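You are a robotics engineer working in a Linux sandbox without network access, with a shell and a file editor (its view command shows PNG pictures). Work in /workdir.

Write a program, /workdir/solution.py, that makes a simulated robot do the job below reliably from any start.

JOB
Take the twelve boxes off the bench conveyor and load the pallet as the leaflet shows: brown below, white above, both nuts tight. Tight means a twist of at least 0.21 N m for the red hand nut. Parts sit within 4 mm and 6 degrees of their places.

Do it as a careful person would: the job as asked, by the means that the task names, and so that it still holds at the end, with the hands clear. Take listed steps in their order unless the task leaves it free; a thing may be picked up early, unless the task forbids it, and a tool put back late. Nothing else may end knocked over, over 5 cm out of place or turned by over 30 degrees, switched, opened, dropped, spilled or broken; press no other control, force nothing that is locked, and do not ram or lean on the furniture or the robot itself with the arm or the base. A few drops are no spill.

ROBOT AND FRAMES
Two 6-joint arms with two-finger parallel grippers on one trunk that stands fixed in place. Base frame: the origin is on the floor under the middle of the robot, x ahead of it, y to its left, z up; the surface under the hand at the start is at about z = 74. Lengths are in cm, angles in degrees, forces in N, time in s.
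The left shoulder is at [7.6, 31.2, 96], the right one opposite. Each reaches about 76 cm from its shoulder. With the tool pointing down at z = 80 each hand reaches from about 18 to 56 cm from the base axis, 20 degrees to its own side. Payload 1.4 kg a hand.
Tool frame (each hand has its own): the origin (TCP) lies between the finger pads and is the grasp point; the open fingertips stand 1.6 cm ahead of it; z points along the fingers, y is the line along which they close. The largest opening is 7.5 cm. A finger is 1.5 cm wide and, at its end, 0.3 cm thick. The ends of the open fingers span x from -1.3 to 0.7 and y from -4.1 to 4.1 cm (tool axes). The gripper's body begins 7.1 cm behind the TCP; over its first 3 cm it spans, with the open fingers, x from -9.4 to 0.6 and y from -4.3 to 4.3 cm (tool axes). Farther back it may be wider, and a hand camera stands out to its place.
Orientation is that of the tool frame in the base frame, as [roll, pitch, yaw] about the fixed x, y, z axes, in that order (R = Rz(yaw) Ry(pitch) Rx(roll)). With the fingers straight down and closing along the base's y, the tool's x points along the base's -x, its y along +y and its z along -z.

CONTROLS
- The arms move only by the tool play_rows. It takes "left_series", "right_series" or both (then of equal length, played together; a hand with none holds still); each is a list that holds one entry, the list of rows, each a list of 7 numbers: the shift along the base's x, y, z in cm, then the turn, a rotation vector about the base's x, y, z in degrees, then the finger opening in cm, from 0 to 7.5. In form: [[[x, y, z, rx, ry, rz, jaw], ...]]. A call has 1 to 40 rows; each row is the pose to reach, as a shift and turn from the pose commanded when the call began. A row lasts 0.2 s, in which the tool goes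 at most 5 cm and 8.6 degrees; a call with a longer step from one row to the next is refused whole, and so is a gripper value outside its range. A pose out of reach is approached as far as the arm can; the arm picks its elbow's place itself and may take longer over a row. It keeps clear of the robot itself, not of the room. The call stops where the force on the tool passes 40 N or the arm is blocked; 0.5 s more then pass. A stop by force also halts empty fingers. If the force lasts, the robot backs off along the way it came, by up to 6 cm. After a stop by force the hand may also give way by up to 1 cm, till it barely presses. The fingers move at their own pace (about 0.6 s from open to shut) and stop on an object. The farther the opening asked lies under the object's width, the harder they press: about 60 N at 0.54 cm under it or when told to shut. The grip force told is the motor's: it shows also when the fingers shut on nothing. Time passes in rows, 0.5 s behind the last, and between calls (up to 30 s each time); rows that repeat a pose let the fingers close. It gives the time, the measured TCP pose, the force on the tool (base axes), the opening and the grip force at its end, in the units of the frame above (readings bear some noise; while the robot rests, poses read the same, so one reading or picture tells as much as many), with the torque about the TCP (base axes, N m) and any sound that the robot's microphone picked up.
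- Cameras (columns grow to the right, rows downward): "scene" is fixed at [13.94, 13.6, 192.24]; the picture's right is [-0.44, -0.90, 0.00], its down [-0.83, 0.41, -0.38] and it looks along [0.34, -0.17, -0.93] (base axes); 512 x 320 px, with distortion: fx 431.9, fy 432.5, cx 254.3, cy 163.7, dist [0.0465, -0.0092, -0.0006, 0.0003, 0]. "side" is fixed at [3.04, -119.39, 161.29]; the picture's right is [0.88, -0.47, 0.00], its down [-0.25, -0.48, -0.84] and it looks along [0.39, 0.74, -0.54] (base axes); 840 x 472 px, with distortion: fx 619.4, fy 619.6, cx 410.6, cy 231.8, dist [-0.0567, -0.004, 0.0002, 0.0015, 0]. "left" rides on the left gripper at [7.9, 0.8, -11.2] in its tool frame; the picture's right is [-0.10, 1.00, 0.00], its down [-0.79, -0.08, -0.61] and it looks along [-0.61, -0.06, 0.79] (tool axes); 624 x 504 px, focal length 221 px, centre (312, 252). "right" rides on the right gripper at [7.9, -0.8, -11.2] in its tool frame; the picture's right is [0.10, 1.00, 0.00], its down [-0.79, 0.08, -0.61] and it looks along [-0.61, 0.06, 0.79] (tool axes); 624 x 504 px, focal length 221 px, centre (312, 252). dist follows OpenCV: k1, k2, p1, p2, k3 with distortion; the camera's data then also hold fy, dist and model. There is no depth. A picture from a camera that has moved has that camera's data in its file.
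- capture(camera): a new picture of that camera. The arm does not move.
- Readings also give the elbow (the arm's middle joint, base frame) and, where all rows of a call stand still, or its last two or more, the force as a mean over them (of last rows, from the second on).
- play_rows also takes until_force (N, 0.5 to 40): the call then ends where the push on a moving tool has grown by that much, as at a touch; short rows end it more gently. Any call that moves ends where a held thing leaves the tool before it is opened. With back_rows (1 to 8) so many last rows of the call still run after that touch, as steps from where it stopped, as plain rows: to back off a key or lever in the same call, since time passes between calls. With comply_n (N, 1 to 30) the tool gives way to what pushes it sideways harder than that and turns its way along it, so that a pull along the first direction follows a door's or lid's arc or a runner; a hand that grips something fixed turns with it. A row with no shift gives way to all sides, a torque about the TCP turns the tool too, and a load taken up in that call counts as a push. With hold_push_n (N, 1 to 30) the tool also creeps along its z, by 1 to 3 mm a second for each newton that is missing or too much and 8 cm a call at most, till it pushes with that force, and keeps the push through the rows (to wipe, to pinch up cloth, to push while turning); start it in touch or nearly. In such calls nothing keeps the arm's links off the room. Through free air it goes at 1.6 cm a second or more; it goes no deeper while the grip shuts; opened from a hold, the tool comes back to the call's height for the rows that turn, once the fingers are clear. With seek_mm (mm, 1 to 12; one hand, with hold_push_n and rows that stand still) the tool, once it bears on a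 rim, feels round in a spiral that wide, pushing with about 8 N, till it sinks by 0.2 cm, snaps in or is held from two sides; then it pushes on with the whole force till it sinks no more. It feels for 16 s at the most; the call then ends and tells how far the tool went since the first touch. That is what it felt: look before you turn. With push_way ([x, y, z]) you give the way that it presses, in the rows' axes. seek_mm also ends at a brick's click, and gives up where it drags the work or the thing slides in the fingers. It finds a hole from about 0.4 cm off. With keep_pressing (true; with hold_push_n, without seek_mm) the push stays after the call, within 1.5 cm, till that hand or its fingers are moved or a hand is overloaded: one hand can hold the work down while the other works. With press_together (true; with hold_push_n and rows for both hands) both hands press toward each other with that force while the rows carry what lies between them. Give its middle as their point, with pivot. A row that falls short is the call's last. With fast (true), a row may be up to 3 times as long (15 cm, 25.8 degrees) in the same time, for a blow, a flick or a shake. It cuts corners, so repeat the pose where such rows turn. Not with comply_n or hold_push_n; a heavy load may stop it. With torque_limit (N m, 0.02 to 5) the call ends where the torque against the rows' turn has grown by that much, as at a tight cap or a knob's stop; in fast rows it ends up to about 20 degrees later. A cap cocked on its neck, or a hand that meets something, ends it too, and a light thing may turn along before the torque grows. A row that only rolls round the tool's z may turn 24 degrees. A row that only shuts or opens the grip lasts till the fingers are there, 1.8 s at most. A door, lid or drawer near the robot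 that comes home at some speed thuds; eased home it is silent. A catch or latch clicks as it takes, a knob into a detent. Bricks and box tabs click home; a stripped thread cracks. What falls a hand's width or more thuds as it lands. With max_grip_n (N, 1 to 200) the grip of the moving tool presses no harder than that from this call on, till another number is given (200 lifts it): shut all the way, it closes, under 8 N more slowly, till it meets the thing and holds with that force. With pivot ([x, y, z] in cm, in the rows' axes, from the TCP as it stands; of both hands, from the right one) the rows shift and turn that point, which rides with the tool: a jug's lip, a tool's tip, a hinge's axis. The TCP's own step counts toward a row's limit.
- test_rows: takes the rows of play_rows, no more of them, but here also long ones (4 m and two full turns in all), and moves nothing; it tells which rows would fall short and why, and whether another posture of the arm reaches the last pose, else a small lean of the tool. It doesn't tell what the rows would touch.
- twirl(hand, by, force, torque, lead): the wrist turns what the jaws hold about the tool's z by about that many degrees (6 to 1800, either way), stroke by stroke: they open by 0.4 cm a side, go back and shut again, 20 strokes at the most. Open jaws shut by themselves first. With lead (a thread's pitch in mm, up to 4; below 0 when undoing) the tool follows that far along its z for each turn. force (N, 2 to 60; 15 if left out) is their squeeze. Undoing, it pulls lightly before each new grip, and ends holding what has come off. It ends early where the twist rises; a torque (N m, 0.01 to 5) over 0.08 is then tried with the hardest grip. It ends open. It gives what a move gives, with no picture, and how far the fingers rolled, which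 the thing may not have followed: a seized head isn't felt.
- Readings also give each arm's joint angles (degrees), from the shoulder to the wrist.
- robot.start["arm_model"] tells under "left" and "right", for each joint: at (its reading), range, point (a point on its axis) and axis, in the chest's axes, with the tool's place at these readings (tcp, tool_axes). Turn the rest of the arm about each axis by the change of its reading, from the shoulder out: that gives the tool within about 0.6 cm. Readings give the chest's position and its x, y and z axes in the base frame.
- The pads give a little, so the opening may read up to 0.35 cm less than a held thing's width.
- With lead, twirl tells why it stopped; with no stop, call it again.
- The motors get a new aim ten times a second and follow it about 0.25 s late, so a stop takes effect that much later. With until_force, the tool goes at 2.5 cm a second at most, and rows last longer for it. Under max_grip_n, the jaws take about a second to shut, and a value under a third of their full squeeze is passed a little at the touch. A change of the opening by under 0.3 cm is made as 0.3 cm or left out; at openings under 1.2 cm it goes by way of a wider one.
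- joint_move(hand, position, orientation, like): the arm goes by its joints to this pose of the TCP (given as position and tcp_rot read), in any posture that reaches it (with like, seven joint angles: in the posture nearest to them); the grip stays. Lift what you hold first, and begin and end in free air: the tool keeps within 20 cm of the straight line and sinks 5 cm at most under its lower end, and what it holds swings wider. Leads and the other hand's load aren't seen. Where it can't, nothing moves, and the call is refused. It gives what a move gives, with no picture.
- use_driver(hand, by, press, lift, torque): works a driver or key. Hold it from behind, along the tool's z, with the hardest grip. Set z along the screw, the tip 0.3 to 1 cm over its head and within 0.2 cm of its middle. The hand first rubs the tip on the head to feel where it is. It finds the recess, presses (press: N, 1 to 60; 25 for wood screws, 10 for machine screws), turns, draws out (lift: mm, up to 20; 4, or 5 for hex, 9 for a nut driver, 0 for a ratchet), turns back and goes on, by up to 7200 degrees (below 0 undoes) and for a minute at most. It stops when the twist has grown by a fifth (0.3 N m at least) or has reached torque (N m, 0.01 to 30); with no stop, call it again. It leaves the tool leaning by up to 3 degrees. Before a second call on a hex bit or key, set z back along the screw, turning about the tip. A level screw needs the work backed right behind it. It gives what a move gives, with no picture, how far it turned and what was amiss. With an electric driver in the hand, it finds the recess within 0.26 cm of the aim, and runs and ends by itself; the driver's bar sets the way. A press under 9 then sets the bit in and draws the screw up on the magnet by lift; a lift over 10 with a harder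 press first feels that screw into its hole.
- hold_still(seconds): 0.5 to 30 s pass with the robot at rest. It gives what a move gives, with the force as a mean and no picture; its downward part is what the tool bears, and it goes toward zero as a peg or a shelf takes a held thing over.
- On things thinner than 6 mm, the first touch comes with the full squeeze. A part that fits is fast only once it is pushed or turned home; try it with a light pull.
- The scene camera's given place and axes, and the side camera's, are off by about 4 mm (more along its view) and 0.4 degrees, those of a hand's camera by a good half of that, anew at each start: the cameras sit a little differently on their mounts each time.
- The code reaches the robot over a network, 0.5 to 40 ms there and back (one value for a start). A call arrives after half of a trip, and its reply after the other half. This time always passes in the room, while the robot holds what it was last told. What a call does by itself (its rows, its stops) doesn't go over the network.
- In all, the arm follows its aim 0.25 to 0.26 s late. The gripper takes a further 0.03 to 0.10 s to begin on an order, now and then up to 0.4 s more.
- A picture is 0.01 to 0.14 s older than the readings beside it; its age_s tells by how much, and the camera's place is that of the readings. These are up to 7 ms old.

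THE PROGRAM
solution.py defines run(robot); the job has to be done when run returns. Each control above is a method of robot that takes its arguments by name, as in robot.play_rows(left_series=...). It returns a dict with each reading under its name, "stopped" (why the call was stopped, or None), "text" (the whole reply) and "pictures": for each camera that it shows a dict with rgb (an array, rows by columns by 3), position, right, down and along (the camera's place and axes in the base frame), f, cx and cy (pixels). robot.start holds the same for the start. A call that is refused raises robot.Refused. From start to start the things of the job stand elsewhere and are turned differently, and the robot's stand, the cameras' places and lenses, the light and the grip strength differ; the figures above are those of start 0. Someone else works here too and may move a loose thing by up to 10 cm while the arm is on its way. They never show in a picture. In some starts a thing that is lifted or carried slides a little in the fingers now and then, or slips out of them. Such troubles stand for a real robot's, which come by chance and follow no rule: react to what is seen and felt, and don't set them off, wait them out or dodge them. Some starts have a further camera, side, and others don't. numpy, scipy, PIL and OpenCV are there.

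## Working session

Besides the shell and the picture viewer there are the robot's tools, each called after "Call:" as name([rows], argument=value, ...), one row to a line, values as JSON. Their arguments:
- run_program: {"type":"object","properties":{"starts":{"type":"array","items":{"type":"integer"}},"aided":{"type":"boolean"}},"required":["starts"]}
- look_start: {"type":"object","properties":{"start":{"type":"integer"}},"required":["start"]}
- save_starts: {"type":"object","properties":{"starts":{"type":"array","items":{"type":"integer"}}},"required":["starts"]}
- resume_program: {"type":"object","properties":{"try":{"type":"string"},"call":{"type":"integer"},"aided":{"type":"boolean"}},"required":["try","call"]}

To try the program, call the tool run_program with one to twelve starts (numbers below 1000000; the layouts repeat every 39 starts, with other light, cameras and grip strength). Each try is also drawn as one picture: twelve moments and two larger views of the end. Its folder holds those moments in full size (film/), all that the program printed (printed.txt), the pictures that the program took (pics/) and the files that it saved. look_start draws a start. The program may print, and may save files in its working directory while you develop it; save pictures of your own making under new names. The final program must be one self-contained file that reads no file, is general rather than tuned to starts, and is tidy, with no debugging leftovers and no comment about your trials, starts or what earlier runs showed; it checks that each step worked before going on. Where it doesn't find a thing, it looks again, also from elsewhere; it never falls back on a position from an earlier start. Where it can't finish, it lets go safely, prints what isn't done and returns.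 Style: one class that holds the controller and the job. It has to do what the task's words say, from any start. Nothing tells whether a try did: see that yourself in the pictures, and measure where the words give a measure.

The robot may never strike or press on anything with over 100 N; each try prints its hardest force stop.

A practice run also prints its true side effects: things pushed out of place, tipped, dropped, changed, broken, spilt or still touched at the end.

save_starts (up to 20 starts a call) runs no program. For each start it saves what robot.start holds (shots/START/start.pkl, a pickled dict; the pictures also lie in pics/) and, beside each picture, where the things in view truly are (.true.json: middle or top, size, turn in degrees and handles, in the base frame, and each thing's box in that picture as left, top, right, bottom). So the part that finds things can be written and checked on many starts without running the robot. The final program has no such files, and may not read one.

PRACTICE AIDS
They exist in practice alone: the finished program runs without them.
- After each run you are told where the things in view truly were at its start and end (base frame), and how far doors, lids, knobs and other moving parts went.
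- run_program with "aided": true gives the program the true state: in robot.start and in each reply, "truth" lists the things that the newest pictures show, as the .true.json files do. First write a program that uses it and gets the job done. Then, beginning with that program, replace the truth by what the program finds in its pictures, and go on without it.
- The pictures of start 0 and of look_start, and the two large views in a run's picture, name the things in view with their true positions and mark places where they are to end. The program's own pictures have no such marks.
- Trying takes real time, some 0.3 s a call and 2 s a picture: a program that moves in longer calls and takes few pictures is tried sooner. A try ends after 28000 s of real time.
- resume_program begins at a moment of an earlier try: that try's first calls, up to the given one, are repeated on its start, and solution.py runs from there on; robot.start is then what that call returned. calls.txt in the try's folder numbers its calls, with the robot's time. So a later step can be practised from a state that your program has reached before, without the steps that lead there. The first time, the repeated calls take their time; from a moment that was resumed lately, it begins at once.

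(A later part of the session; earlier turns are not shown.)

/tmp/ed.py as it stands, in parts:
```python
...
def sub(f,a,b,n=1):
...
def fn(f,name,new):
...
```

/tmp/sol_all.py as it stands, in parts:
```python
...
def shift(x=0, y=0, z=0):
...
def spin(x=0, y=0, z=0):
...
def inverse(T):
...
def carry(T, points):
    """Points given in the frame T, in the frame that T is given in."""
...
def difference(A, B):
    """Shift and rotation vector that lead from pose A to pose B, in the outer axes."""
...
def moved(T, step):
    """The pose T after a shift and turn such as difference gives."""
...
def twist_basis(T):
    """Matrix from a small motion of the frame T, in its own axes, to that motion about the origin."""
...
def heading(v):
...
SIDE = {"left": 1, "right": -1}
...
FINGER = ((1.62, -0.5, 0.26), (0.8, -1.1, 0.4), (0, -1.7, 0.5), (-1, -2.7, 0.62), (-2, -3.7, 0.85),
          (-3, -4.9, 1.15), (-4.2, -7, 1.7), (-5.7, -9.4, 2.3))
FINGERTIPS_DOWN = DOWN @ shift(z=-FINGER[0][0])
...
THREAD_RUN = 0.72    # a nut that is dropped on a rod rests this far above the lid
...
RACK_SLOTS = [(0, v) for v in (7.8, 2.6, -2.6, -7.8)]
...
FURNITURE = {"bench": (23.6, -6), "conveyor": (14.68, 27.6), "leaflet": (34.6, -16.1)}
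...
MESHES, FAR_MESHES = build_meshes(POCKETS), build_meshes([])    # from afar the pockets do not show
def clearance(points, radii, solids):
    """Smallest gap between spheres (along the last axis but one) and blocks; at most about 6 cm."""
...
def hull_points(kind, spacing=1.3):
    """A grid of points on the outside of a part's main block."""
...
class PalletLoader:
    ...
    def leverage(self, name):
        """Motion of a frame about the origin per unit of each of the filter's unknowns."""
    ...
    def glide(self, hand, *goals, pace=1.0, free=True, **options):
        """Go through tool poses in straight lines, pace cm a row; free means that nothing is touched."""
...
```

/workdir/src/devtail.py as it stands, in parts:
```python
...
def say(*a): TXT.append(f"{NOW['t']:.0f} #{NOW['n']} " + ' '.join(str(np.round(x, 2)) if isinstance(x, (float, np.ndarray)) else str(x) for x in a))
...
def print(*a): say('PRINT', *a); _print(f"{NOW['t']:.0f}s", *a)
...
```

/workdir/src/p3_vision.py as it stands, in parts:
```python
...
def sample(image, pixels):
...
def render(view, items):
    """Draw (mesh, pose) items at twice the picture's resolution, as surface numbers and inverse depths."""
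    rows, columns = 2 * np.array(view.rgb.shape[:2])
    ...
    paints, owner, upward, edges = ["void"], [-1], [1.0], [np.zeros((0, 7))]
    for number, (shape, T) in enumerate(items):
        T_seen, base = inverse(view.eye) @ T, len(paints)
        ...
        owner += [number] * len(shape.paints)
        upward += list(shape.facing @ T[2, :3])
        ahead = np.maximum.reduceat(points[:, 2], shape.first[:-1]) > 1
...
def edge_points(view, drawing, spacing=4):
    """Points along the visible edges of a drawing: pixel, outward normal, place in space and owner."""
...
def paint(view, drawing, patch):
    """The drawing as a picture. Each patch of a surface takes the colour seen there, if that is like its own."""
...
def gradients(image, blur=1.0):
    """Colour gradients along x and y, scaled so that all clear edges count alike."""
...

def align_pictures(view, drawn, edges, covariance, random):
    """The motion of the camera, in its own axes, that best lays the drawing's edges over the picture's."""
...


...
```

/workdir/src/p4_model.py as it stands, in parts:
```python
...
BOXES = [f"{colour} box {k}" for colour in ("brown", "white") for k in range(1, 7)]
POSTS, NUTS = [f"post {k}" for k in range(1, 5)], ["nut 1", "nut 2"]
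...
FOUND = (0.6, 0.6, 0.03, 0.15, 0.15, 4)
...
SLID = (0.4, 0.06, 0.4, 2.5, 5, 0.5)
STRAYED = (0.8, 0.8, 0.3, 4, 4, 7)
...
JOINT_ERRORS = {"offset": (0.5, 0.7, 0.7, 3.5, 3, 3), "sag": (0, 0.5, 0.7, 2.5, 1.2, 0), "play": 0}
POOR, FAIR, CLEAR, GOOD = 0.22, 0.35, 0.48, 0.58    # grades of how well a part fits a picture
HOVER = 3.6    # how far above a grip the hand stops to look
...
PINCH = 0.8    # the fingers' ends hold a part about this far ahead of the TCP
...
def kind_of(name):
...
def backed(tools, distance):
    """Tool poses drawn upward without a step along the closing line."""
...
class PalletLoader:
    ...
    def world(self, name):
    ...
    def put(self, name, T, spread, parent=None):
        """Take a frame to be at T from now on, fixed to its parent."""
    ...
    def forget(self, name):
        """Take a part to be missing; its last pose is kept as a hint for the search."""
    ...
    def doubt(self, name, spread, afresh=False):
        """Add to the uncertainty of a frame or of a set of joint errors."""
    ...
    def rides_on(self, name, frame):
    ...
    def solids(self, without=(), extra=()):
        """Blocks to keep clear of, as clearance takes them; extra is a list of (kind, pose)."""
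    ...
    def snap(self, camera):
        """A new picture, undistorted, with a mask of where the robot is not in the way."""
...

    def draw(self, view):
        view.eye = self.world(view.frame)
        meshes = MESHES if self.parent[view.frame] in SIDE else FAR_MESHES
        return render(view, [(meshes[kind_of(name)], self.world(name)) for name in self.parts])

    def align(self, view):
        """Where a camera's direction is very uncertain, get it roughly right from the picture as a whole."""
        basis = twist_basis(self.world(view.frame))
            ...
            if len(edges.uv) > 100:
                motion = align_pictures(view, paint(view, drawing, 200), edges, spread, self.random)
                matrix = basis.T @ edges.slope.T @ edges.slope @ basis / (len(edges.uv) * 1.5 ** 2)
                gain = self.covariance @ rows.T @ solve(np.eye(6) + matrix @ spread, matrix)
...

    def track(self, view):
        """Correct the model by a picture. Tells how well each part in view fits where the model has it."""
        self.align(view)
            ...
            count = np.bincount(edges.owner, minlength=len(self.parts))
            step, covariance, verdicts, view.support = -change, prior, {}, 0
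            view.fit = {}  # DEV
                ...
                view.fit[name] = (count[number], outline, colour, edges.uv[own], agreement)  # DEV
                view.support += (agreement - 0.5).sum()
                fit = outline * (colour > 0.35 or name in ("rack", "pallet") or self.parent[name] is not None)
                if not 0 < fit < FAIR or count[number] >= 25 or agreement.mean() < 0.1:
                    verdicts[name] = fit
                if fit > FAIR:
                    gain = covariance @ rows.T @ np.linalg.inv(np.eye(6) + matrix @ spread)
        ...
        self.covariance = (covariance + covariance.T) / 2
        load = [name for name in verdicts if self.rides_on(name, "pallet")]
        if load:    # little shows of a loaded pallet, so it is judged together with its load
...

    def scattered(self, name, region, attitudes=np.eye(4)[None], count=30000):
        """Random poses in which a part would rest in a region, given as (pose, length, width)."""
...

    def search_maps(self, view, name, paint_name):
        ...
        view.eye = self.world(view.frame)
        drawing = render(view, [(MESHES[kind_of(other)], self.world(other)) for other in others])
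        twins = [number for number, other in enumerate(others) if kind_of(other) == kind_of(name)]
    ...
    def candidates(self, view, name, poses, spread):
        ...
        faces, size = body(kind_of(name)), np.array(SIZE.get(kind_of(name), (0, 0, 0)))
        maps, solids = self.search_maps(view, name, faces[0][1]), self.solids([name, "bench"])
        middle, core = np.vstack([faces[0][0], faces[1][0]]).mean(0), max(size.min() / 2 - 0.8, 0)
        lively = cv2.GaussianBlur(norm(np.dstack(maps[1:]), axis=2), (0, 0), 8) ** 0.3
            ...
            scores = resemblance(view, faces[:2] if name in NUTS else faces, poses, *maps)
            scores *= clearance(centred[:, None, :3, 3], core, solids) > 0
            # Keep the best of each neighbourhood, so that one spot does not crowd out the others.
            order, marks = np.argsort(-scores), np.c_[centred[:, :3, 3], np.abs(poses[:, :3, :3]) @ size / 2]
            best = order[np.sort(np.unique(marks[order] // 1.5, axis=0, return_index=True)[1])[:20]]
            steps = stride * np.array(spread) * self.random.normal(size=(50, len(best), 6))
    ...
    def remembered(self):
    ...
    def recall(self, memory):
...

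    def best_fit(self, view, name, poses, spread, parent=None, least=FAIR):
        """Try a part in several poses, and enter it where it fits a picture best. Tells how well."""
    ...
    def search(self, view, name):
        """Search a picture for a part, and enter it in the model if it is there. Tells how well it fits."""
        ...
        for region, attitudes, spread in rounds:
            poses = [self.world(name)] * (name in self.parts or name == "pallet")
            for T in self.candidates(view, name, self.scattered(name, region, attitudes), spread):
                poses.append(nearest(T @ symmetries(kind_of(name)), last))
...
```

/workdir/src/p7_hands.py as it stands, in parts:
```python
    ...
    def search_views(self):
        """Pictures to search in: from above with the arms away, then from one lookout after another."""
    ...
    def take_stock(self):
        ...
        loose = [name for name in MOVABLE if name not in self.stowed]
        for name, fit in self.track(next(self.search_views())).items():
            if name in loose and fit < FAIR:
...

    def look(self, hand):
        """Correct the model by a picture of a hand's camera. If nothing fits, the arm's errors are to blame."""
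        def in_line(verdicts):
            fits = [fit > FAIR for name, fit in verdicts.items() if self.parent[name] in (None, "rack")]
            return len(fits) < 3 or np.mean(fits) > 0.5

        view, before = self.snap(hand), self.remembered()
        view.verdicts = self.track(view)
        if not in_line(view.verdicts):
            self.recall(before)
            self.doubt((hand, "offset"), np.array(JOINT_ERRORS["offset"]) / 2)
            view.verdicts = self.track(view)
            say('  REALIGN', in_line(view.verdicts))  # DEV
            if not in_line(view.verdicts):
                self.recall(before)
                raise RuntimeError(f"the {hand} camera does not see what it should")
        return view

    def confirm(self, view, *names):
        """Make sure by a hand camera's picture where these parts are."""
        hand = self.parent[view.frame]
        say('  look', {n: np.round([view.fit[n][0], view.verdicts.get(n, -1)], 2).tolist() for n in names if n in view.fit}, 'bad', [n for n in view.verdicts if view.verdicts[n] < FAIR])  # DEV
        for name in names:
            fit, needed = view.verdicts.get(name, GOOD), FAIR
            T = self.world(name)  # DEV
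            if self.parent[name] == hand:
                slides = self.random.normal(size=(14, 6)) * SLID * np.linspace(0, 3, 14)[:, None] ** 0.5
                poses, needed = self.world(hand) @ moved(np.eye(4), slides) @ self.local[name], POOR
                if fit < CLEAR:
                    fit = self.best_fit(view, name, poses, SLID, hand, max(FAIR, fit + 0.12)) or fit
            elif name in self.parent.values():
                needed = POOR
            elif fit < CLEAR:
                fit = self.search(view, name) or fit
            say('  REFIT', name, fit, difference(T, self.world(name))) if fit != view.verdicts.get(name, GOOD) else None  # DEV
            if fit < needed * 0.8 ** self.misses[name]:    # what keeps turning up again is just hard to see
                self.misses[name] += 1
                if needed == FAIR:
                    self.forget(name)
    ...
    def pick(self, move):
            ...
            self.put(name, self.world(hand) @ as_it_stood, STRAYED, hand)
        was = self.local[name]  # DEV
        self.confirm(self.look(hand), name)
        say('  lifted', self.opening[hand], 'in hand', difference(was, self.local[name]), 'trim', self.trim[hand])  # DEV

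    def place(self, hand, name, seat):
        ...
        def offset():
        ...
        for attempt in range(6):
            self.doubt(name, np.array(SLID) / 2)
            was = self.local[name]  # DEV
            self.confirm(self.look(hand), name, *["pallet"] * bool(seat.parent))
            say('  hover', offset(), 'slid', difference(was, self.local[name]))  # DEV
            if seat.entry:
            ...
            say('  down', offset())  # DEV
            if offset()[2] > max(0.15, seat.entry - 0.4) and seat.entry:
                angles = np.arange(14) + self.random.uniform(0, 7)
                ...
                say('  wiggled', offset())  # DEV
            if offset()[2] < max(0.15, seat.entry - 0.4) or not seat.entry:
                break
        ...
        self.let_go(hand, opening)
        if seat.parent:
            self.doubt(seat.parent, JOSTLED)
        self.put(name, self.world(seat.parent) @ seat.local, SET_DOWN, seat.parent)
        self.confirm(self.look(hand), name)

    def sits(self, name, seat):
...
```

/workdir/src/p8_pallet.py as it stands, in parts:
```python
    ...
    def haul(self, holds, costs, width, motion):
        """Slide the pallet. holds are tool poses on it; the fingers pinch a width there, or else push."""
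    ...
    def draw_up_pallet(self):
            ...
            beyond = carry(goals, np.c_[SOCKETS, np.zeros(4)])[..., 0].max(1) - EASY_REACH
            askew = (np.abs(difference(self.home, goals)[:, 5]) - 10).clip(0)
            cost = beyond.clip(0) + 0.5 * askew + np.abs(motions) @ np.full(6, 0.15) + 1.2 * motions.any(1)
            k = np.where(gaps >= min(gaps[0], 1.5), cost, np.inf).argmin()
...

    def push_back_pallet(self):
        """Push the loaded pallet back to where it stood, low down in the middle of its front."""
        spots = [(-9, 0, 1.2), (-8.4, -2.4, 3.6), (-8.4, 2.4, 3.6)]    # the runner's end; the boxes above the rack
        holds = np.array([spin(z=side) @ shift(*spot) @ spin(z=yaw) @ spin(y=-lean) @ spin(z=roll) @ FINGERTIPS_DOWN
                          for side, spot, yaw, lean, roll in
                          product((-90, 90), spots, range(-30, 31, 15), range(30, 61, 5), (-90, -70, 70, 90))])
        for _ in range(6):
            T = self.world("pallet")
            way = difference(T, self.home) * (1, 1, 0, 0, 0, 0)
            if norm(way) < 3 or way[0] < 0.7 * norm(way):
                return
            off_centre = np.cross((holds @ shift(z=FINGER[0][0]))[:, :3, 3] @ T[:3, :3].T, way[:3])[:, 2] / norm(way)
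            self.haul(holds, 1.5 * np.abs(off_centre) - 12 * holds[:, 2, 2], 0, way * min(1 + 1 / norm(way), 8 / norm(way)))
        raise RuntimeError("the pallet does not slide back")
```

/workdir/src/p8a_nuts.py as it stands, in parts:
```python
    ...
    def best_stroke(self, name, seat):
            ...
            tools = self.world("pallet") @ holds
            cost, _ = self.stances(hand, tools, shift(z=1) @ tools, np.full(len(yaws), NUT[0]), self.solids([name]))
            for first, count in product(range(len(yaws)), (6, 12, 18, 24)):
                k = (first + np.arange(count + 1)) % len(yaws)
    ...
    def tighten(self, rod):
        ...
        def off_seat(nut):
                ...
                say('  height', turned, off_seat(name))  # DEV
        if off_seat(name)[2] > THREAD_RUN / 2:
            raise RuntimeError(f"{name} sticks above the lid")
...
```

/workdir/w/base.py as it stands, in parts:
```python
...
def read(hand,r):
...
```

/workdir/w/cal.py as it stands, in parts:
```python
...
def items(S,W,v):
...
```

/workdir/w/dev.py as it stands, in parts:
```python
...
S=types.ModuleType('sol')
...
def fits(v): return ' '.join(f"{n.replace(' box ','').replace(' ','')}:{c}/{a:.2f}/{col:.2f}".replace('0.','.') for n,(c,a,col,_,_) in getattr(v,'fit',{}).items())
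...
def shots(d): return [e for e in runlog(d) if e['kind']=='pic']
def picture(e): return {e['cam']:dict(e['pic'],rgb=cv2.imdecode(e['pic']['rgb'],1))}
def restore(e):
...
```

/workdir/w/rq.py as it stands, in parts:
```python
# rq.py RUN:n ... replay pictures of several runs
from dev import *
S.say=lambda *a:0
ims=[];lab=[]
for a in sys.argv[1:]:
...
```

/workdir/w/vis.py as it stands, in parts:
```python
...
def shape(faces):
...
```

```bash
cd /workdir/w; python - <<'E'
from ed import *
# --- vision
sub('p3_vision.py','''    """Draw (mesh, pose) items at twice''','''    """Draw (mesh, pose, light) items at twice''')
sub('p3_vision.py','for number, (shape, T) in enumerate(items):','for number, (shape, T, light) in enumerate(items):')
sub('p3_vision.py','upward += list(shape.facing @ T[2, :3])','upward += list(light * shape.facing @ T[2, :3])')
fn('p3_vision.py','align_pictures','''
def align_pictures(view, drawn, edges, chosen, T, root, random):
    """The motion of a frame T, in its own axes, that best lays chosen edges of a drawing over the picture's.

    root is a square root of the motion's covariance.
    """
    k, trials = random.permutation(np.flatnonzero(chosen))[:500], np.zeros((1, 6))
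    for blur, stride, count in ((3.5, 1.3, 6000), (3, 0.3, 2000), (2, 0.2, 1500), (1.5, 0.1, 1500)):
        trials = trials[np.arange(count) % len(trials)] + stride * random.normal(size=(count, 6))
        pixels = project(view, carry(T @ moved(np.eye(4), trials @ root.T) @ inverse(T), edges.places[k]))
        seen, wanted = gradients(view.rgb, blur) * view.clear[..., None], gradients(drawn, blur)
        score = sum((sample(seen[..., c:c + 3], pixels) * sample(wanted[..., c:c + 3], edges.uv[None, k])).sum((1, 2))
                    for c in (0, 3))
        trials = trials[np.argsort((trials ** 2).sum(1) / 2 - score)[:int(40 * stride)]]
    return root @ trials[0]
''')
fn('p3_vision.py','project','''
def project(view, points):
    seen = carry(inverse(view.eye), points)
    return seen[..., :2] / seen[..., 2:].clip(0.5) * view.focal + view.centre
''')
# --- model
fn('p4_model.py','draw','''
    def draw(self, view):
        view.eye = self.world(view.frame)
        meshes = MESHES if self.parent[view.frame] in SIDE else FAR_MESHES
        shadowed = {name: 0 if name in POSTS else 0.5 for name in map(self.load, SIDE)}    # by the gripper
        return render(view, [(meshes[kind_of(name)], self.world(name), shadowed.get(name, 1)) for name in self.parts])
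''')
sub('p4_model.py','[(MESHES[kind_of(other)], self.world(other)) for other in others]','[(MESHES[kind_of(other)], self.world(other), 1) for other in others]')
sub('p4_model.py','''                motion = align_pictures(view, paint(view, drawing, 200), edges, spread, self.random)
''','''                motion = -align_pictures(view, paint(view, drawing, 200), edges, edges.owner >= 0, view.eye,
                                         np.linalg.cholesky(spread), self.random)
''')
sub('p4_model.py','''        """Correct the model by a picture. Tells how well each part in view fits where the model has it."""''',
'''        """Correct the model by a picture. Tells how well each part in view fits, and how many edges speak for it."""''')
sub('p4_model.py','step, covariance, verdicts, view.support = -change, prior, {}, 0','step, covariance, fits, support = -change, prior, {}, Counter()')
sub('p4_model.py','view.support += (agreement - 0.5).sum()','support[name] = (agreement - 0.5).sum()')
sub('p4_model.py','                    verdicts[name] = fit\n','                    fits[name] = fit\n')
s=open('/workdir/src/p4_model.py').read();a=s.index('        load = [name for name in verdicts if');b=s.index('    def scattered')
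s=s[:a]+'''        weight = dict(zip(self.parts, count.clip(0, 300)))
        load = [name for name in fits if self.rides_on(name, "pallet")]
        around = [name for name in fits if self.parent[name] not in SIDE]
        overall, together = (np.average([GOOD, *map(fits.get, names)], weights=[1, *map(weight.get, names)])
                             for names in (around, load))
        # Little shows of a loaded pallet, so it is judged together with its load.
        return Record(fits=fits | {"pallet": together} if load else fits, support=support, overall=overall)

'''+s[b:];open('/workdir/src/p4_model.py','w').write(s)
fn('p4_model.py','best_fit','''
    def best_fit(self, view, name, poses, spread, hand=None, to_beat=-np.inf):
        """Try a part in several poses, and enter it where it fits a picture best. Tells how well."""
        before = self.remembered()
        best = Record(support=to_beat, fit=0, memory=before)
        for T in poses:
            self.put(name, T, spread, hand)
            if name in BOXES and not hand:
                self.doubt(name, (0, 0, 0.08, 1, 1, 0))    # it may sit on a rail
            if name == "rack":
                for fixture, place in FURNITURE.items():
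                    self.put(fixture, T @ shift(*place), (0.2, 0.2, 0.02, 0.05, 0.05, 0.2), name)
                for post, slot in zip(POSTS, RACK_SLOTS):
                    self.put(post, T @ shift(*slot, 0.45), (0.04, 0.04, 0.04, 0.5, 0.5, 2), name)
            verdict = self.track(view)
            if self.parent[view.frame] is None:    # from afar a nut or a post shows too few edges to judge by
                verdict.fits = dict.fromkeys(NUTS + POSTS, GOOD) | verdict.fits
            fit = min(verdict.fits.get(part, 0) for part in [name] + POSTS * (name == "rack"))
            support = verdict.support[name] if hand else sum(verdict.support.values())
            if fit > FAIR and support > best.support:
                best = Record(support=support, fit=fit, memory=self.remembered())
            self.recall(before)
            if best.fit >= GOOD and T[2, 2] > 0.7 and not hand:
                break
        self.recall(best.memory)
        return best.fit

    def trace_pallet(self, view):
        """Where the pallet may have slid to, going by the looks of it together with its load."""
        before, T = self.remembered(), self.world("pallet")
        self.put("pallet", T, FOUND)
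        drawing = self.draw(view)
        edges = edge_points(view, drawing)
        loaded = np.array([self.rides_on(name, "pallet") for name in self.parts])[edges.owner]
        self.recall(before)
        if loaded.sum() < 20:
            return T
        root = np.diag((4, 4, 0, 0, 0, 8))
        return T @ moved(np.eye(4), align_pictures(view, paint(view, drawing, 200), edges, loaded, T, root, self.random))
''')
sub('p4_model.py','''            poses = [self.world(name)] * (name in self.parts or name == "pallet")
''','''            poses = [last, self.trace_pallet(view)] if name == "pallet" else [self.world(name)] * (name in self.parts)
''')
sub('p4_model.py','''            scores *= clearance(centred[:, None, :3, 3], core, solids) > 0
''','''            scores *= clearance(centred[:, None, :3, 3], core, solids) > 0
            if spread == STRAYED:    # it must rest on something
                scores *= np.exp(-clearance(carry(poses, hull_points(kind_of(name), 4)), 0, solids) ** 2 / 4)
''')
sub('p4_model.py','self.solids([name, "bench"])\n        middle','self.solids([name])\n        middle')
# --- hands
sub('p7_hands.py','self.track(next(self.search_views())).items()','self.track(next(self.search_views())).fits.items()')
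fn('p7_hands.py','look','''
    def look(self, hand):
        """Correct the model by a picture of a hand's camera. If little fits, the arm may be far off its readings."""
        view, before, best = self.snap(hand), self.remembered(), Record(support=-np.inf)
        for share in (0, 0.3, 0.6):
            self.recall(before)
            self.doubt(hand + " base", share * np.repeat((1.6, 0), 3))
            self.doubt((hand, "offset"), share * np.array(JOINT_ERRORS["offset"]))
            verdict = self.track(view)
            if sum(verdict.support.values()) > best.support + 40:
                view.verdict, best = verdict, Record(support=sum(verdict.support.values()), memory=self.remembered())
            say('  REALIGN', share, verdict.overall, view.verdict is verdict) if share or verdict.overall < 0.42 else None  # DEV
            if view.verdict.overall > (FAIR + CLEAR) / 2:
                break
        in_place = [fit > FAIR for name, fit in view.verdict.fits.items() if self.parent[name] in (None, "rack")]
        if len(in_place) >= 3 and np.mean(in_place) <= 0.5 and view.verdict.overall < FAIR:
            self.recall(before)
            raise RuntimeError(f"the {hand} camera does not see what it should")
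        self.recall(best.memory)
        return view

    def check_grip(self, view, name):
        """Find out from a picture whether a held part has slid in the fingers. Tells how well it fits."""
        hand, fit = self.parent[name], view.verdict.fits.get(name, GOOD)
        if name in POSTS:    # only its ends show how it is turned, so even a good fit proves little
            slides = spin(y=(-24, -16, -8, 8, 16, 24))
        elif fit < CLEAR:
            slides = moved(spin(y=np.linspace(-24, 24, 13)), self.random.normal(size=(13, 6)) * SLID)
        else:
            return fit
        poses = self.world(hand) @ shift(z=PINCH) @ slides @ shift(z=-PINCH) @ self.local[name]
        was = self.local[name]  # DEV
        fit = self.best_fit(view, name, poses, SLID, hand, view.verdict.support[name] + (3 if name in POSTS else 8)) or fit
        say('  REGRIP', name, fit, difference(was, self.local[name])) if was is not self.local[name] else None  # DEV
        return fit
''')
fn('p7_hands.py','confirm','''
    def confirm(self, view, *names):
        """Make sure by a hand camera's picture where these parts are."""
        say('  look', {n: np.round([view.fit.get(n, [0])[0], view.verdict.fits.get(n, -1)], 2).tolist() for n in names}, 'bad', [n for n, f in view.verdict.fits.items() if f < FAIR])  # DEV
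        for name in names:
            fit, needed = view.verdict.fits.get(name, GOOD), FAIR
            if self.parent[name] in SIDE:
                fit, needed = self.check_grip(view, name), POOR
            elif name in self.parent.values():
                needed = POOR
            elif fit < CLEAR:
                T = self.world(name)  # DEV
                fit = self.search(view, name) or fit
                say('  REFIT', name, fit, difference(T, self.world(name)))  # DEV
            if fit < needed * 0.8 ** self.misses[name]:    # what keeps turning up again is just hard to see
                self.misses[name] += 1
                if needed == FAIR:
                    self.forget(name)
                raise RuntimeError(f"{name} is not where it was")
''')
sub('p7_hands.py','''        was = self.local[name]  # DEV
        self.confirm(self.look(hand), name)
        say('  lifted', self.opening[hand],''','''        was = self.local[name]  # DEV
        self.check_grip(self.look(hand), name)
        say('  lifted', self.opening[hand],''')
sub('p7_hands.py','''            self.confirm(self.look(hand), name, *["pallet"] * bool(seat.parent))
''','''            if seat.parent:
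                self.confirm(self.look(hand), name, "pallet")
            else:
                self.check_grip(self.look(hand), name)
''')
sub('p7_hands.py','''            self.doubt(name, np.array(SLID) / 2)
''','''            # Below this height it is in. A box that hangs askew in the fingers reads a little high.
            level = max(seat.entry - 0.4, min(0.17 + 0.15 * attempt, 0.5)) if seat.parent else np.inf
            self.doubt(name, np.array(SLID) / 2)
''')
sub('p7_hands.py','if offset()[2] > max(0.15, seat.entry - 0.4) and seat.entry:','if offset()[2] > level:')
sub('p7_hands.py','if offset()[2] < max(0.15, seat.entry - 0.4) or not seat.entry:','if offset()[2] < level:')
# --- nuts, pallet
sub('p8a_nuts.py','''        if off_seat(name)[2] > THREAD_RUN / 2:''','''        self.glide(hand, backed(self.world(hand), HOVER), hold=1)
        if off_seat(name)[2] > 0.7 * THREAD_RUN:''')
sub('p8_pallet.py','''            askew = (np.abs(difference(self.home, goals)[:, 5]) - 10).clip(0)
            cost = beyond.clip(0) + 0.5 * askew +''','''            askew = np.interp(np.abs(difference(self.home, goals)[:, 5]), (10, 23, 40), (0, 1, 40))
            cost = beyond.clip(0) + askew +''')
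fn('p8_pallet.py','push_back_pallet','''
    def push_back_pallet(self):
        """Push the loaded pallet back to where it stood, low down on its front."""
        spots = [(-9, 0, 1.2)] + [(-8.4, y, 3.6) for y in (-5, -2.4, 2.4, 5)]    # a runner; the boxes, above the rack
        holds = np.array([spin(z=side) @ shift(*spot) @ spin(z=yaw) @ spin(y=-lean) @ spin(z=roll) @ FINGERTIPS_DOWN
                          for side, spot, yaw, lean, roll in
                          product((-90, 90), spots, range(-30, 31, 15), range(30, 61, 5), (-90, -70, 70, 90))])
        tips = (holds @ shift(z=FINGER[0][0]))[:, :3, 3]
        for _ in range(6):
            T = self.world("pallet")
            way = difference(T, self.home)
            distance = norm(way[:2])
            if distance < 3.8 or way[0] < 0.7 * distance:
                return
            # A push off the middle turns it back as well.
            lever = np.cross(tips @ T[:3, :3].T, way[:3])[:, 2] / distance
            costs = 1.5 * np.abs(lever - np.clip(way[5] / 3, -5, 5)) - 12 * holds[:, 2, 2]
            self.haul(holds, costs, 0, way * (1, 1, 0, 0, 0, 0) * min(distance + 1, 8) / distance)
        raise RuntimeError("the pallet does not slide back")
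''')
E
grep -n "verdicts\|view.support\|project(.*eye" ../src/p*.py *.py | grep -v "^t[0-9]" | head; cat t21.py
```

```text
../src/p3_vision.py:217:        pixels = project(view, carry(T @ moved(np.eye(4), trials @ root.T) @ inverse(T), edges.places[k]))
../src/p3_vision.py:233:        pixels, facing = project(view, carry(poses, corners)).astype(np.float32), eye @ normal > offset
# initial scene search vs truth
from dev import *
S.say=lambda *a:0
ims=[]
for d in sys.argv[1:]:
    sh=shots(d);e=sh[1];tr=e['truth'];out=[]
    for rep in range(2):
      L=restore(e);v=L.snap('scene')
      if rep: L.random=np.random.default_rng(5)
      for n in MOVABLE[:17]:
        f=L.search(v,n)
        if not f: out.append(n+' missing');continue
        if n in BOXES:
            err=min(norm(L.world(n)[:2,3]-t['centre'][:2]) for t in tr if t['name'].startswith(n[:5]))
            if err>1.6 or v.scores[0]<.6 or f<.48: out.append(f"{n} err{err:.1f} s{v.scores} f{f:.2f} {L.world(n)[:3,3]}")
      if not rep: ims.append(overlay(v,2))
    print(d,out)
sheet(ims[:2],2)
```

```bash
cd /workdir/w; cat > t38.py <<'E'
from dev import *
S.say=lambda *a:print('   ',*a)
for a in sys.argv[1:]:
    d,n=a.split(':');e=[e for e in shots(d) if e['n']==int(n)][0];L=restore(e);h=e['cam'];t=time.time()
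    v=L.look(h);print(a,round(v.verdict.overall,2),v.verdict.fits.get('pallet'),v.verdict.fits.get(L.load(h)))
    if L.load(h): print(L.check_grip(v,L.load(h)),L.local[L.load(h)][:3,2:].T.ravel(),round(time.time()-t,1))
E
python t38.py 023_start16:315 023_start16:317 023_start16:331 023_start16:333 023_start26:425 023_start26:443 023_start11:256 023_start46:197 023_start46:478 023_start51:309 023_start51:344 023_start51:523 023_start46:156 023_start11:27 023_start46:242 023_start26:27 023_start51:40 023_start3:154
cat > t39.py <<'E'
from dev import *
S.say=lambda *a:print('   ',*a)
for d,n in (('023_start51',830),('023_start26',835),('023_start46',962)):
    e=[e for e in shots(d) if e['n']>n and e['cam']=='scene'][1];L=restore(e);v=L.snap('scene')
    print(e['n'],[(t['centre'],t['yaw']) for t in e['truth'] if 'pallet' in t['name']],L.world('pallet')[:3,3]);T=L.trace_pallet(v);print(T[:3,3],heading(T[:3,0]));print(L.search(v,'pallet'))
E
python t39.py
```

```text
023_start16:315 0.58 0.5185017479974712 0.4316638103256837
0.4316638103256837 [-0.55  0.01 -0.84  5.29 -0.08  9.59] 1.9
023_start16:317 0.48 0.4659499032498645 0.6012256406206467
      REGRIP post 1 0.5146468114562869 [ -1.25   0.02   0.3   -0.3  -10.48   0.04]
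0.5146468114562869 [-0.56  0.02 -0.83  5.26 -0.13  9.75] 1.9
023_start16:331 0.54 0.5062416509916471 0.533536361537014
0.533536361537014 [-0.54 -0.   -0.84  5.53  0.04  9.62] 2.1
023_start16:333 0.45 0.42238878999180585 0.4488917068595997
      REGRIP post 2 0.46868463677978567 [ -1.65   0.04   1.3   -0.4  -17.1    0.15]
0.46868463677978567 [-0.55 -0.01 -0.83  5.36  0.14  9.84] 1.8
023_start26:425 0.59 0.4977315190204025 0.3708892973753037
0.3708892973753037 [-0.36 -0.   -0.93  4.17 -0.04 10.28] 2.3
023_start26:443 0.46 0.3766768149920995 0.4497651506943313
0.4497651506943313 [-0.42  0.   -0.91  4.15  0.   10.16] 1.9
023_start11:256 0.77 None 0.5606726309348915
0.5606726309348915 [-0.14  0.   -0.99  0.49 -0.01  4.36] 0.2
023_start46:197 0.47 0.3484572078450351 0.5839439184932302
0.5839439184932302 [-0.52  0.05 -0.85  1.58 -0.12  5.16] 0.4
023_start46:478 0.65 0.49675258224013985 0.5180736292355466
0.5180736292355466 [ 0.15 -0.02 -0.99 -0.7   0.    5.22] 0.2
023_start51:309 0.56 None 0.6113545601904034
0.6113545601904034 [-0.28  0.   -0.96  0.99  0.    4.33] 0.2
023_start51:344 0.43 0.2583152977387443 0.10251477090285942
0.10251477090285942 [-0.65  0.   -0.76  3.51  0.    4.51] 4.3
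      REALIGN 0 0.22642805163595667 True
      REALIGN 0.3 0.656929889577399 True
023_start51:523 0.66 0.5595302606446226 None
      REALIGN 0 0.11140842846409318 True
      REALIGN 0.3 0.13225389589746264 True
      REALIGN 0.6 0.5792684279226236 True
023_start46:156 0.58 0.5814325697887192 0.7171991871205445
0.7171991871205445 [-0.76 -0.01 -0.65  4.4   0.01  1.47] 1.7
      REALIGN 0 0.11938181831738781 True
      REALIGN 0.3 0.11972639965525798 False
      REALIGN 0.6 0.15580164044007047 True
023_start11:27 0.16 None 0.501482808691189
0.501482808691189 [ 0.42 -0.01 -0.91 -0.57 -0.02  1.89] 1.2
      REALIGN 0 0.20428554783610736 True
      REALIGN 0.3 0.5834865587411762 True
023_start46:242 0.58 None None
023_start26:27 0.52 0.5247758323864459 0.5744816726413559
0.5744816726413559 [ 0.42  0.   -0.91 -0.65  0.01  1.91] 0.2
      REALIGN 0 0.2416931100830586 True
      REALIGN 0.3 0.21457476403511183 False
      REALIGN 0.6 0.3797345208579878 True
023_start51:40 0.38 None 0.6341120874762968
0.6341120874762968 [ 0.5  -0.   -0.86 -0.54 -0.03  1.95] 1.4
      REALIGN 0 0.30258187856212193 True
      REALIGN 0.3 0.32689833375474286 False
      REALIGN 0.6 0.5103749468694347 True
023_start3:154 0.51 None 0.6808367232746438
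0.6808367232746438 [-0.64  0.   -0.77  2.47  0.02  3.6 ] 1.4
834 [([43.8, -11.3, 81.8], -91.0)] [49.87 -9.01 74.25]
[ 44.08 -11.66  74.23] -90.23639664520637
        round pallet 5 [0.35 0.35 0.33] 0.6852924963605703 [ -0.     0.     1.    44.31 -11.64  74.23]
0.6852924963605703
841 [([49.9, -8.6, 81.8], -96.0)] [52.33 -6.38 74.26]
[50.34 -8.69 74.24] -96.44202553272814
        round pallet 6 [0.35 0.34 0.33] 0.7045391850761951 [-0.   -0.01  1.   50.4  -8.62 74.24]
0.7045391850761951
968 [([54.1, -16.1, 81.8], -100.0)] [ 50.95 -17.93  74.28]
[ 53.47 -16.9   74.26] 80.57205818711896
        round pallet 6 [0.33 0.32 0.31] 0.7399411948458066 [  0.01   0.01   1.    53.4  -17.11  74.29]
0.7399411948458066
```

```bash
cd /workdir/w; python rq.py 023_start11:27 023_start51:40 023_start3:154 023_start46:156; python t21.py 023_start3 023_start26 023_start16 023_start11 023_start46 023_start51 016_start59 >o1.txt; cat o1.txt;  python rq.py 023_start11:27 023_start51:40 023_start3:154 023_start46:156 >/dev/null
```

```text
023_start11:27 right plate:1153/.12/.93 nut1:46/.51/1.00
023_start51:40 right plate:1488/.22/.88 nut2:39/.64/.98 lid:22/.58/.96
023_start3:154 right white6:211/.13/.92 brown2:164/.28/.95 white3:126/.13/.97 brown1:123/.68/.99 white4:56/.28/.96 white1:31/.07/.88 conveyor:539/.54/.94
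023_start46:156 left pallet:1194/.16/.90 brown2:327/.11/.95 rack:247/.03/.34 brown3:146/.70/.83 post2:130/.01/.51 post3:102/.20/.41 post4:78/.15/.34 brown5:28/.49/.94 nut1:23/.10/.15 plate:13/.22/.29
023_start3 ['white box 6 err2.8 s[0.85 0.84 0.65] f0.40 [37.99 12.9  78.66]']
023_start26 []
023_start16 []
023_start11 []
023_start46 ['plate missing', 'lid missing', 'plate missing', 'lid missing']
023_start51 []
016_start59 ['brown box 1 err1.7 s[0.89 0.89 0.88] f0.65 [49.31 17.09 78.82]', 'brown box 6 err1.7 s[0.84 0.81 0.67] f0.67 [56.58 29.65 78.84]', 'white box 5 err1.9 s[0.9  0.89 0.85] f0.50 [54.96 17.66 78.87]', 'white box 6 err1.6 s[0.9  0.89 0.87] f0.57 [43.31 16.33 78.86]']
```

View /workdir/w/a.png

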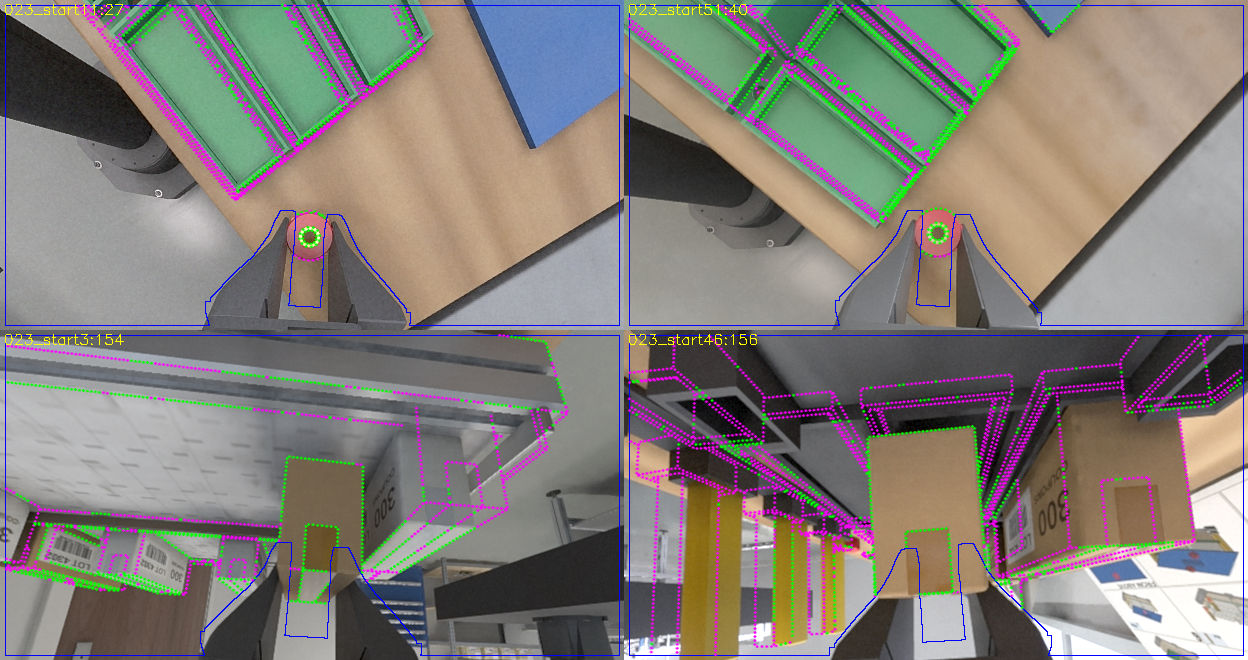

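```bash
cd /workdir/w; ./lg 023_start46 5000 170 | head -24; ./lg 023_start11 5000 170 | head -16
```

```text
9 #5 search scene camera rack .67 [-.01 .03 1. 38.3 -11.55 74.11]
47 #19 DONE survey the bench
47 #19 HAUL right [-7.5 . . . . 9.] cost 2.57 [-13.17 6.83 4.34] [.14 -.14 -.98] [-. -.99 .14] 4.8
51 #21 look {'pallet': [1672, .72]} bad []
53 #22 at grip [-.03 -.01 .12 .07 .1 .13]
54 #23 closed 2.3 37.8
55 #24 haul .1 [.52 -.01 .18 .29 -.8 -.93] trim [.1 -.06 .17 .4 -.15 -.66] 2.3
56 #25 haul .2 [.76 .04 .22 .57 -.96 -1.62] trim [.09 -.15 .57 .93 -.35 -2.25] 2.3
56 #26 haul .3 [.66 -. .15 .38 -1.4 -1.48] trim [.09 -.11 .48 2.41 -.47 -3.68] 2.34
57 #27 haul .4 [.73 .01 .22 .26 -1.53 -.2] trim [.1 -.13 .64 3.56 -.68 -3.8] 2.37
58 #28 haul .5 [.14 -.18 .18 -.1 -.46 .13] trim [.21 -.04 .66 3.62 -.68 -3.6] 2.34
59 #29 haul .6 [.37 -.09 .15 -.11 -.56 -.37] trim [.22 -.04 .84 3.73 -.64 -3.78] 2.34
60 #30 haul .7 [.41 -.11 .19 .16 -.78 -.49] trim [.29 -.02 .95 4.03 -.73 -3.98] 2.37
61 #31 haul .8 [.19 .02 .15 -.05 -.73 -.09] trim [.27 .16 .81 4.52 -.74 -4.04] 2.4
62 #32 haul .9 [.22 .08 .13 -.04 -.51 -.06] trim [.21 .22 .82 4.71 -.74 -4.15] 2.43
62 #33 haul 1.0 [.33 -.01 .16 .06 -.4 -.15] trim [.2 .2 1.11 4.71 -.77 -4.22] 2.43
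63 #34 haul 1.0 [.18 .03 .14 -.03 -.3 -.03] trim [.17 .24 1.2 4.71 -.77 -4.27] 2.43
64 #35 haul 1.0 [.18 -.05 .09 -.03 -.3 -.13] trim [.18 .25 1.27 4.75 -.77 -4.31] 2.43
72 #41 hauled [-5.4 -1.12 -. -. . 3.87]
72 #41 HAUL right [-2. . . . . 4.] cost 2.42 [-12.94 6.84 4.35] [-. -.14 -.99] [-. -.99 .14] 4.8
76 #43 look {'pallet': [1599, .73]} bad []
78 #44 at grip [-.1 .04 -.03 .09 .14 .18]
79 #45 closed 2.34 39.0
80 #46 haul .1 [.06 .07 -. -.02 .16 -.31] trim [-.11 -.03 .09 -.05 -.07 -.27] 2.34
9 #5 search scene camera rack .66 [. .01 1. 33.84 -1.6 73.71]
47 #19 DONE survey the bench
47 #19 MOVE right nut 1 [43.04 -12.82] -> None [30.48 -52.22] cost 12.7 grip [-.28 .16 2.1] [.35 -.2 -.91] pitch .0 open 5.28
58 #21 look {'nut 1': [44, .64]} bad []
59 #22 at grip [-.04 .01 .13 -.05 .16 .04]
61 #23 closed 2.87 36.9
62 #25 look {'nut 1': [44, .57]} bad ['pallet']
62 #25 lifted 2.87 in hand [-.01 -.02 -.13 -.14 -.17 -.] trim [-.02 -.1 -.19 .04 -.04 .02]
62 #25 place 4.79 [. . . -. -. -165.] 5.07
71 #27 look {'nut 1': [46, .51]} bad ['plate']
71 #27 hover [.02 -.07 1.65 .24 -.75 .02] slid [.03 -. -.01 -.42 1.04 .03]
73 #28 down [.15 -.19 -.03 .16 -.79 -.22]
76 #32 look {'nut 1': [43, .64]} bad ['plate']
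76 #32 sits True [.03 -.16 -. .05 .28 1.54]
76 #32 HAUL right [-7.5 . . . . .] cost 2.22 [12.94 -6.61 4.37] [. . -1.] [-. -1. .] 4.8
83 #34 look {'pallet': [742, .69]} bad []
```

```bash
cd /workdir/w; cat > t40.py <<'E'
from dev import *
S.say=lambda *a:0
def errs(L,tr):
    P,Q,N=[],[],[]
    for n in L.parts:
        if n in BOXES+['pallet','plate']+POSTS:
            k={'plate':'layer'}.get(n,kind_of(n));c=[t for t in tr if k in t['name'] and norm(L.world(n)[:2,3]-t['centre'][:2])<2.5]
            if c: P.append(L.world(n)[:2,3]);Q.append(c[0]['centre'][:2]);N.append(n)
    P,Q=np.array(P),np.array(Q);p,q=(P-P.mean(0))@(1,1j),(Q-Q.mean(0))@(1,1j);r=(p.conj()*q).sum();r/=abs(r);d=p*r-q
    return N,np.c_[d.real,d.imag],np.degrees(np.angle(r))
def sd(L,a,b):
    rows=solve(twist_basis(L.world(a)),L.leverage(a)-L.leverage(b));return np.sqrt(np.diag(rows@L.covariance@rows.T))
for d in sys.argv[1:]:
    sh=shots(d);tr=sh[1]['truth']
    for e in ([e for e in sh if e['cam']!='scene'][0],[e for e in sh if e['cam']!='scene'][4]):
        L=restore(e);N,D,a=errs(L,tr);print(d,e['n'],'rot %.2f'%a,'sd',sd(L,'brown box 1','pallet')[[0,1,5]],sd(L,'plate','pallet')[[0,1,5]],' '.join(f"{n[0]}{n[-1]}:{x:.1f},{y:.1f}".replace('0.','.') for n,(x,y) in zip(N,D)),L.local['conveyor'][:3,3])
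E
python t40.py 023_start3 023_start11 023_start46 023_start51
```

```text
023_start3 8 rot -0.25 sd [0.1  0.05 0.29] [0.04 0.04 0.13] p1:.1,-.1 p2:.1,-.0 pt:.1,.1 pe:-.1,.1 b1:.0,-.0 b2:.2,-.1 b3:-.1,.0 b4:-.2,.0 b5:.2,.1 b6:.1,-.1 w1:-.0,-.1 w2:-.1,-.0 w3:.1,.1 w4:-.1,.1 w5:-.1,-.0 [14.74 27.54  0.01]
023_start3 21 rot -0.19 sd [0.12 0.2  0.48] [0.13 0.27 0.41] p1:-.0,-.1 p2:-.0,-.0 pt:.0,.1 pe:-.0,-.0 b1:.0,-.0 b2:.1,-.0 b3:-.1,-.0 b4:-.1,-.1 b5:.0,-.1 b6:-.0,.1 w1:.0,-.0 w2:-.1,.1 w3:.1,.1 w4:.0,.1 w5:-.0,.0 [14.84 27.52  0.01]
023_start11 8 rot 0.07 sd [0.05 0.05 0.23] [0.04 0.04 0.11] p1:-.1,-.2 p2:-.1,-.2 pt:-.1,-.0 pe:-.1,-.3 b1:-.0,.1 b2:.1,-.0 b3:.1,.0 b4:-.2,-.0 b5:-.3,.1 b6:.0,.0 w1:.2,.1 w2:.2,.1 w3:.2,.1 w4:.0,.1 w5:.1,-.0 w6:.0,.1 [14.76 27.67 -0.01]
023_start11 21 rot 0.04 sd [0.03 0.04 0.13] [0.03 0.03 0.09] p1:-.1,-.1 p2:-.1,-.2 pt:-.0,-.1 pe:-.1,-.2 b1:-.0,.1 b2:.0,.0 b3:.1,.0 b4:-.2,-.1 b5:-.2,.1 b6:.0,.0 w1:.2,.0 w2:.0,.1 w3:.2,.1 w4:.0,.1 w5:.0,-.0 w6:.1,.1 [14.77 27.62 -0.02]
023_start46 8 rot -0.28 sd [0.08 0.05 0.27] [0.05 0.05 0.26] p1:-.1,-.3 p2:-.1,-.3 pt:-.1,.0 pe:-.1,-.3 b1:.0,.1 b2:.1,.0 b3:.0,.0 b4:.1,.2 b5:.0,.1 b6:-.1,.1 w1:.2,.0 w2:.0,.1 w3:.2,.0 w4:-.1,.0 w5:.1,-.0 w6:-.1,.2 [14.79 27.66 -0.02]
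023_start46 21 rot -0.28 sd [0.19 0.29 0.46] [0.16 0.25 0.43] p1:-.1,-.2 p2:-.1,-.2 pt:-.1,-.0 pe:-.0,-.2 b1:-.0,.1 b2:-.0,-.0 b3:-.0,.1 b4:.1,.1 b5:.0,.0 b6:-.0,.0 w1:.2,.2 w2:.0,.0 w3:.1,-.0 w4:-.0,.1 w5:.0,-.0 w6:-.0,.1 [14.79 27.6  -0.03]
023_start51 8 rot -0.25 sd [0.07 0.06 0.28] [0.05 0.05 0.15] p1:.0,-.1 p2:.0,-.1 pt:-.1,.0 pe:-.0,-.1 b1:.1,-.0 b2:.1,-.1 b3:.1,-.1 b4:.0,.0 b5:-.0,-.0 b6:.2,.0 w1:-.4,.1 w2:.2,.0 w3:.0,.2 w4:-.2,.0 w5:.1,.0 w6:-.1,.1 [14.65 27.59 -0.  ]
023_start51 21 rot -0.27 sd [0.04 0.05 0.19] [0.03 0.03 0.09] p1:-.1,-.0 p2:-.0,-.1 pt:-.1,-.0 pe:-.0,-.2 b1:.0,-.0 b2:-.0,-.0 b3:-.0,-.1 b4:.0,-.0 b5:.0,.1 b6:.1,.1 w1:-.2,-.0 w2:.3,.0 w3:.0,.1 w4:-.1,-.0 w5:.1,.0 w6:-.1,.1 [14.69 27.57 -0.  ]
```

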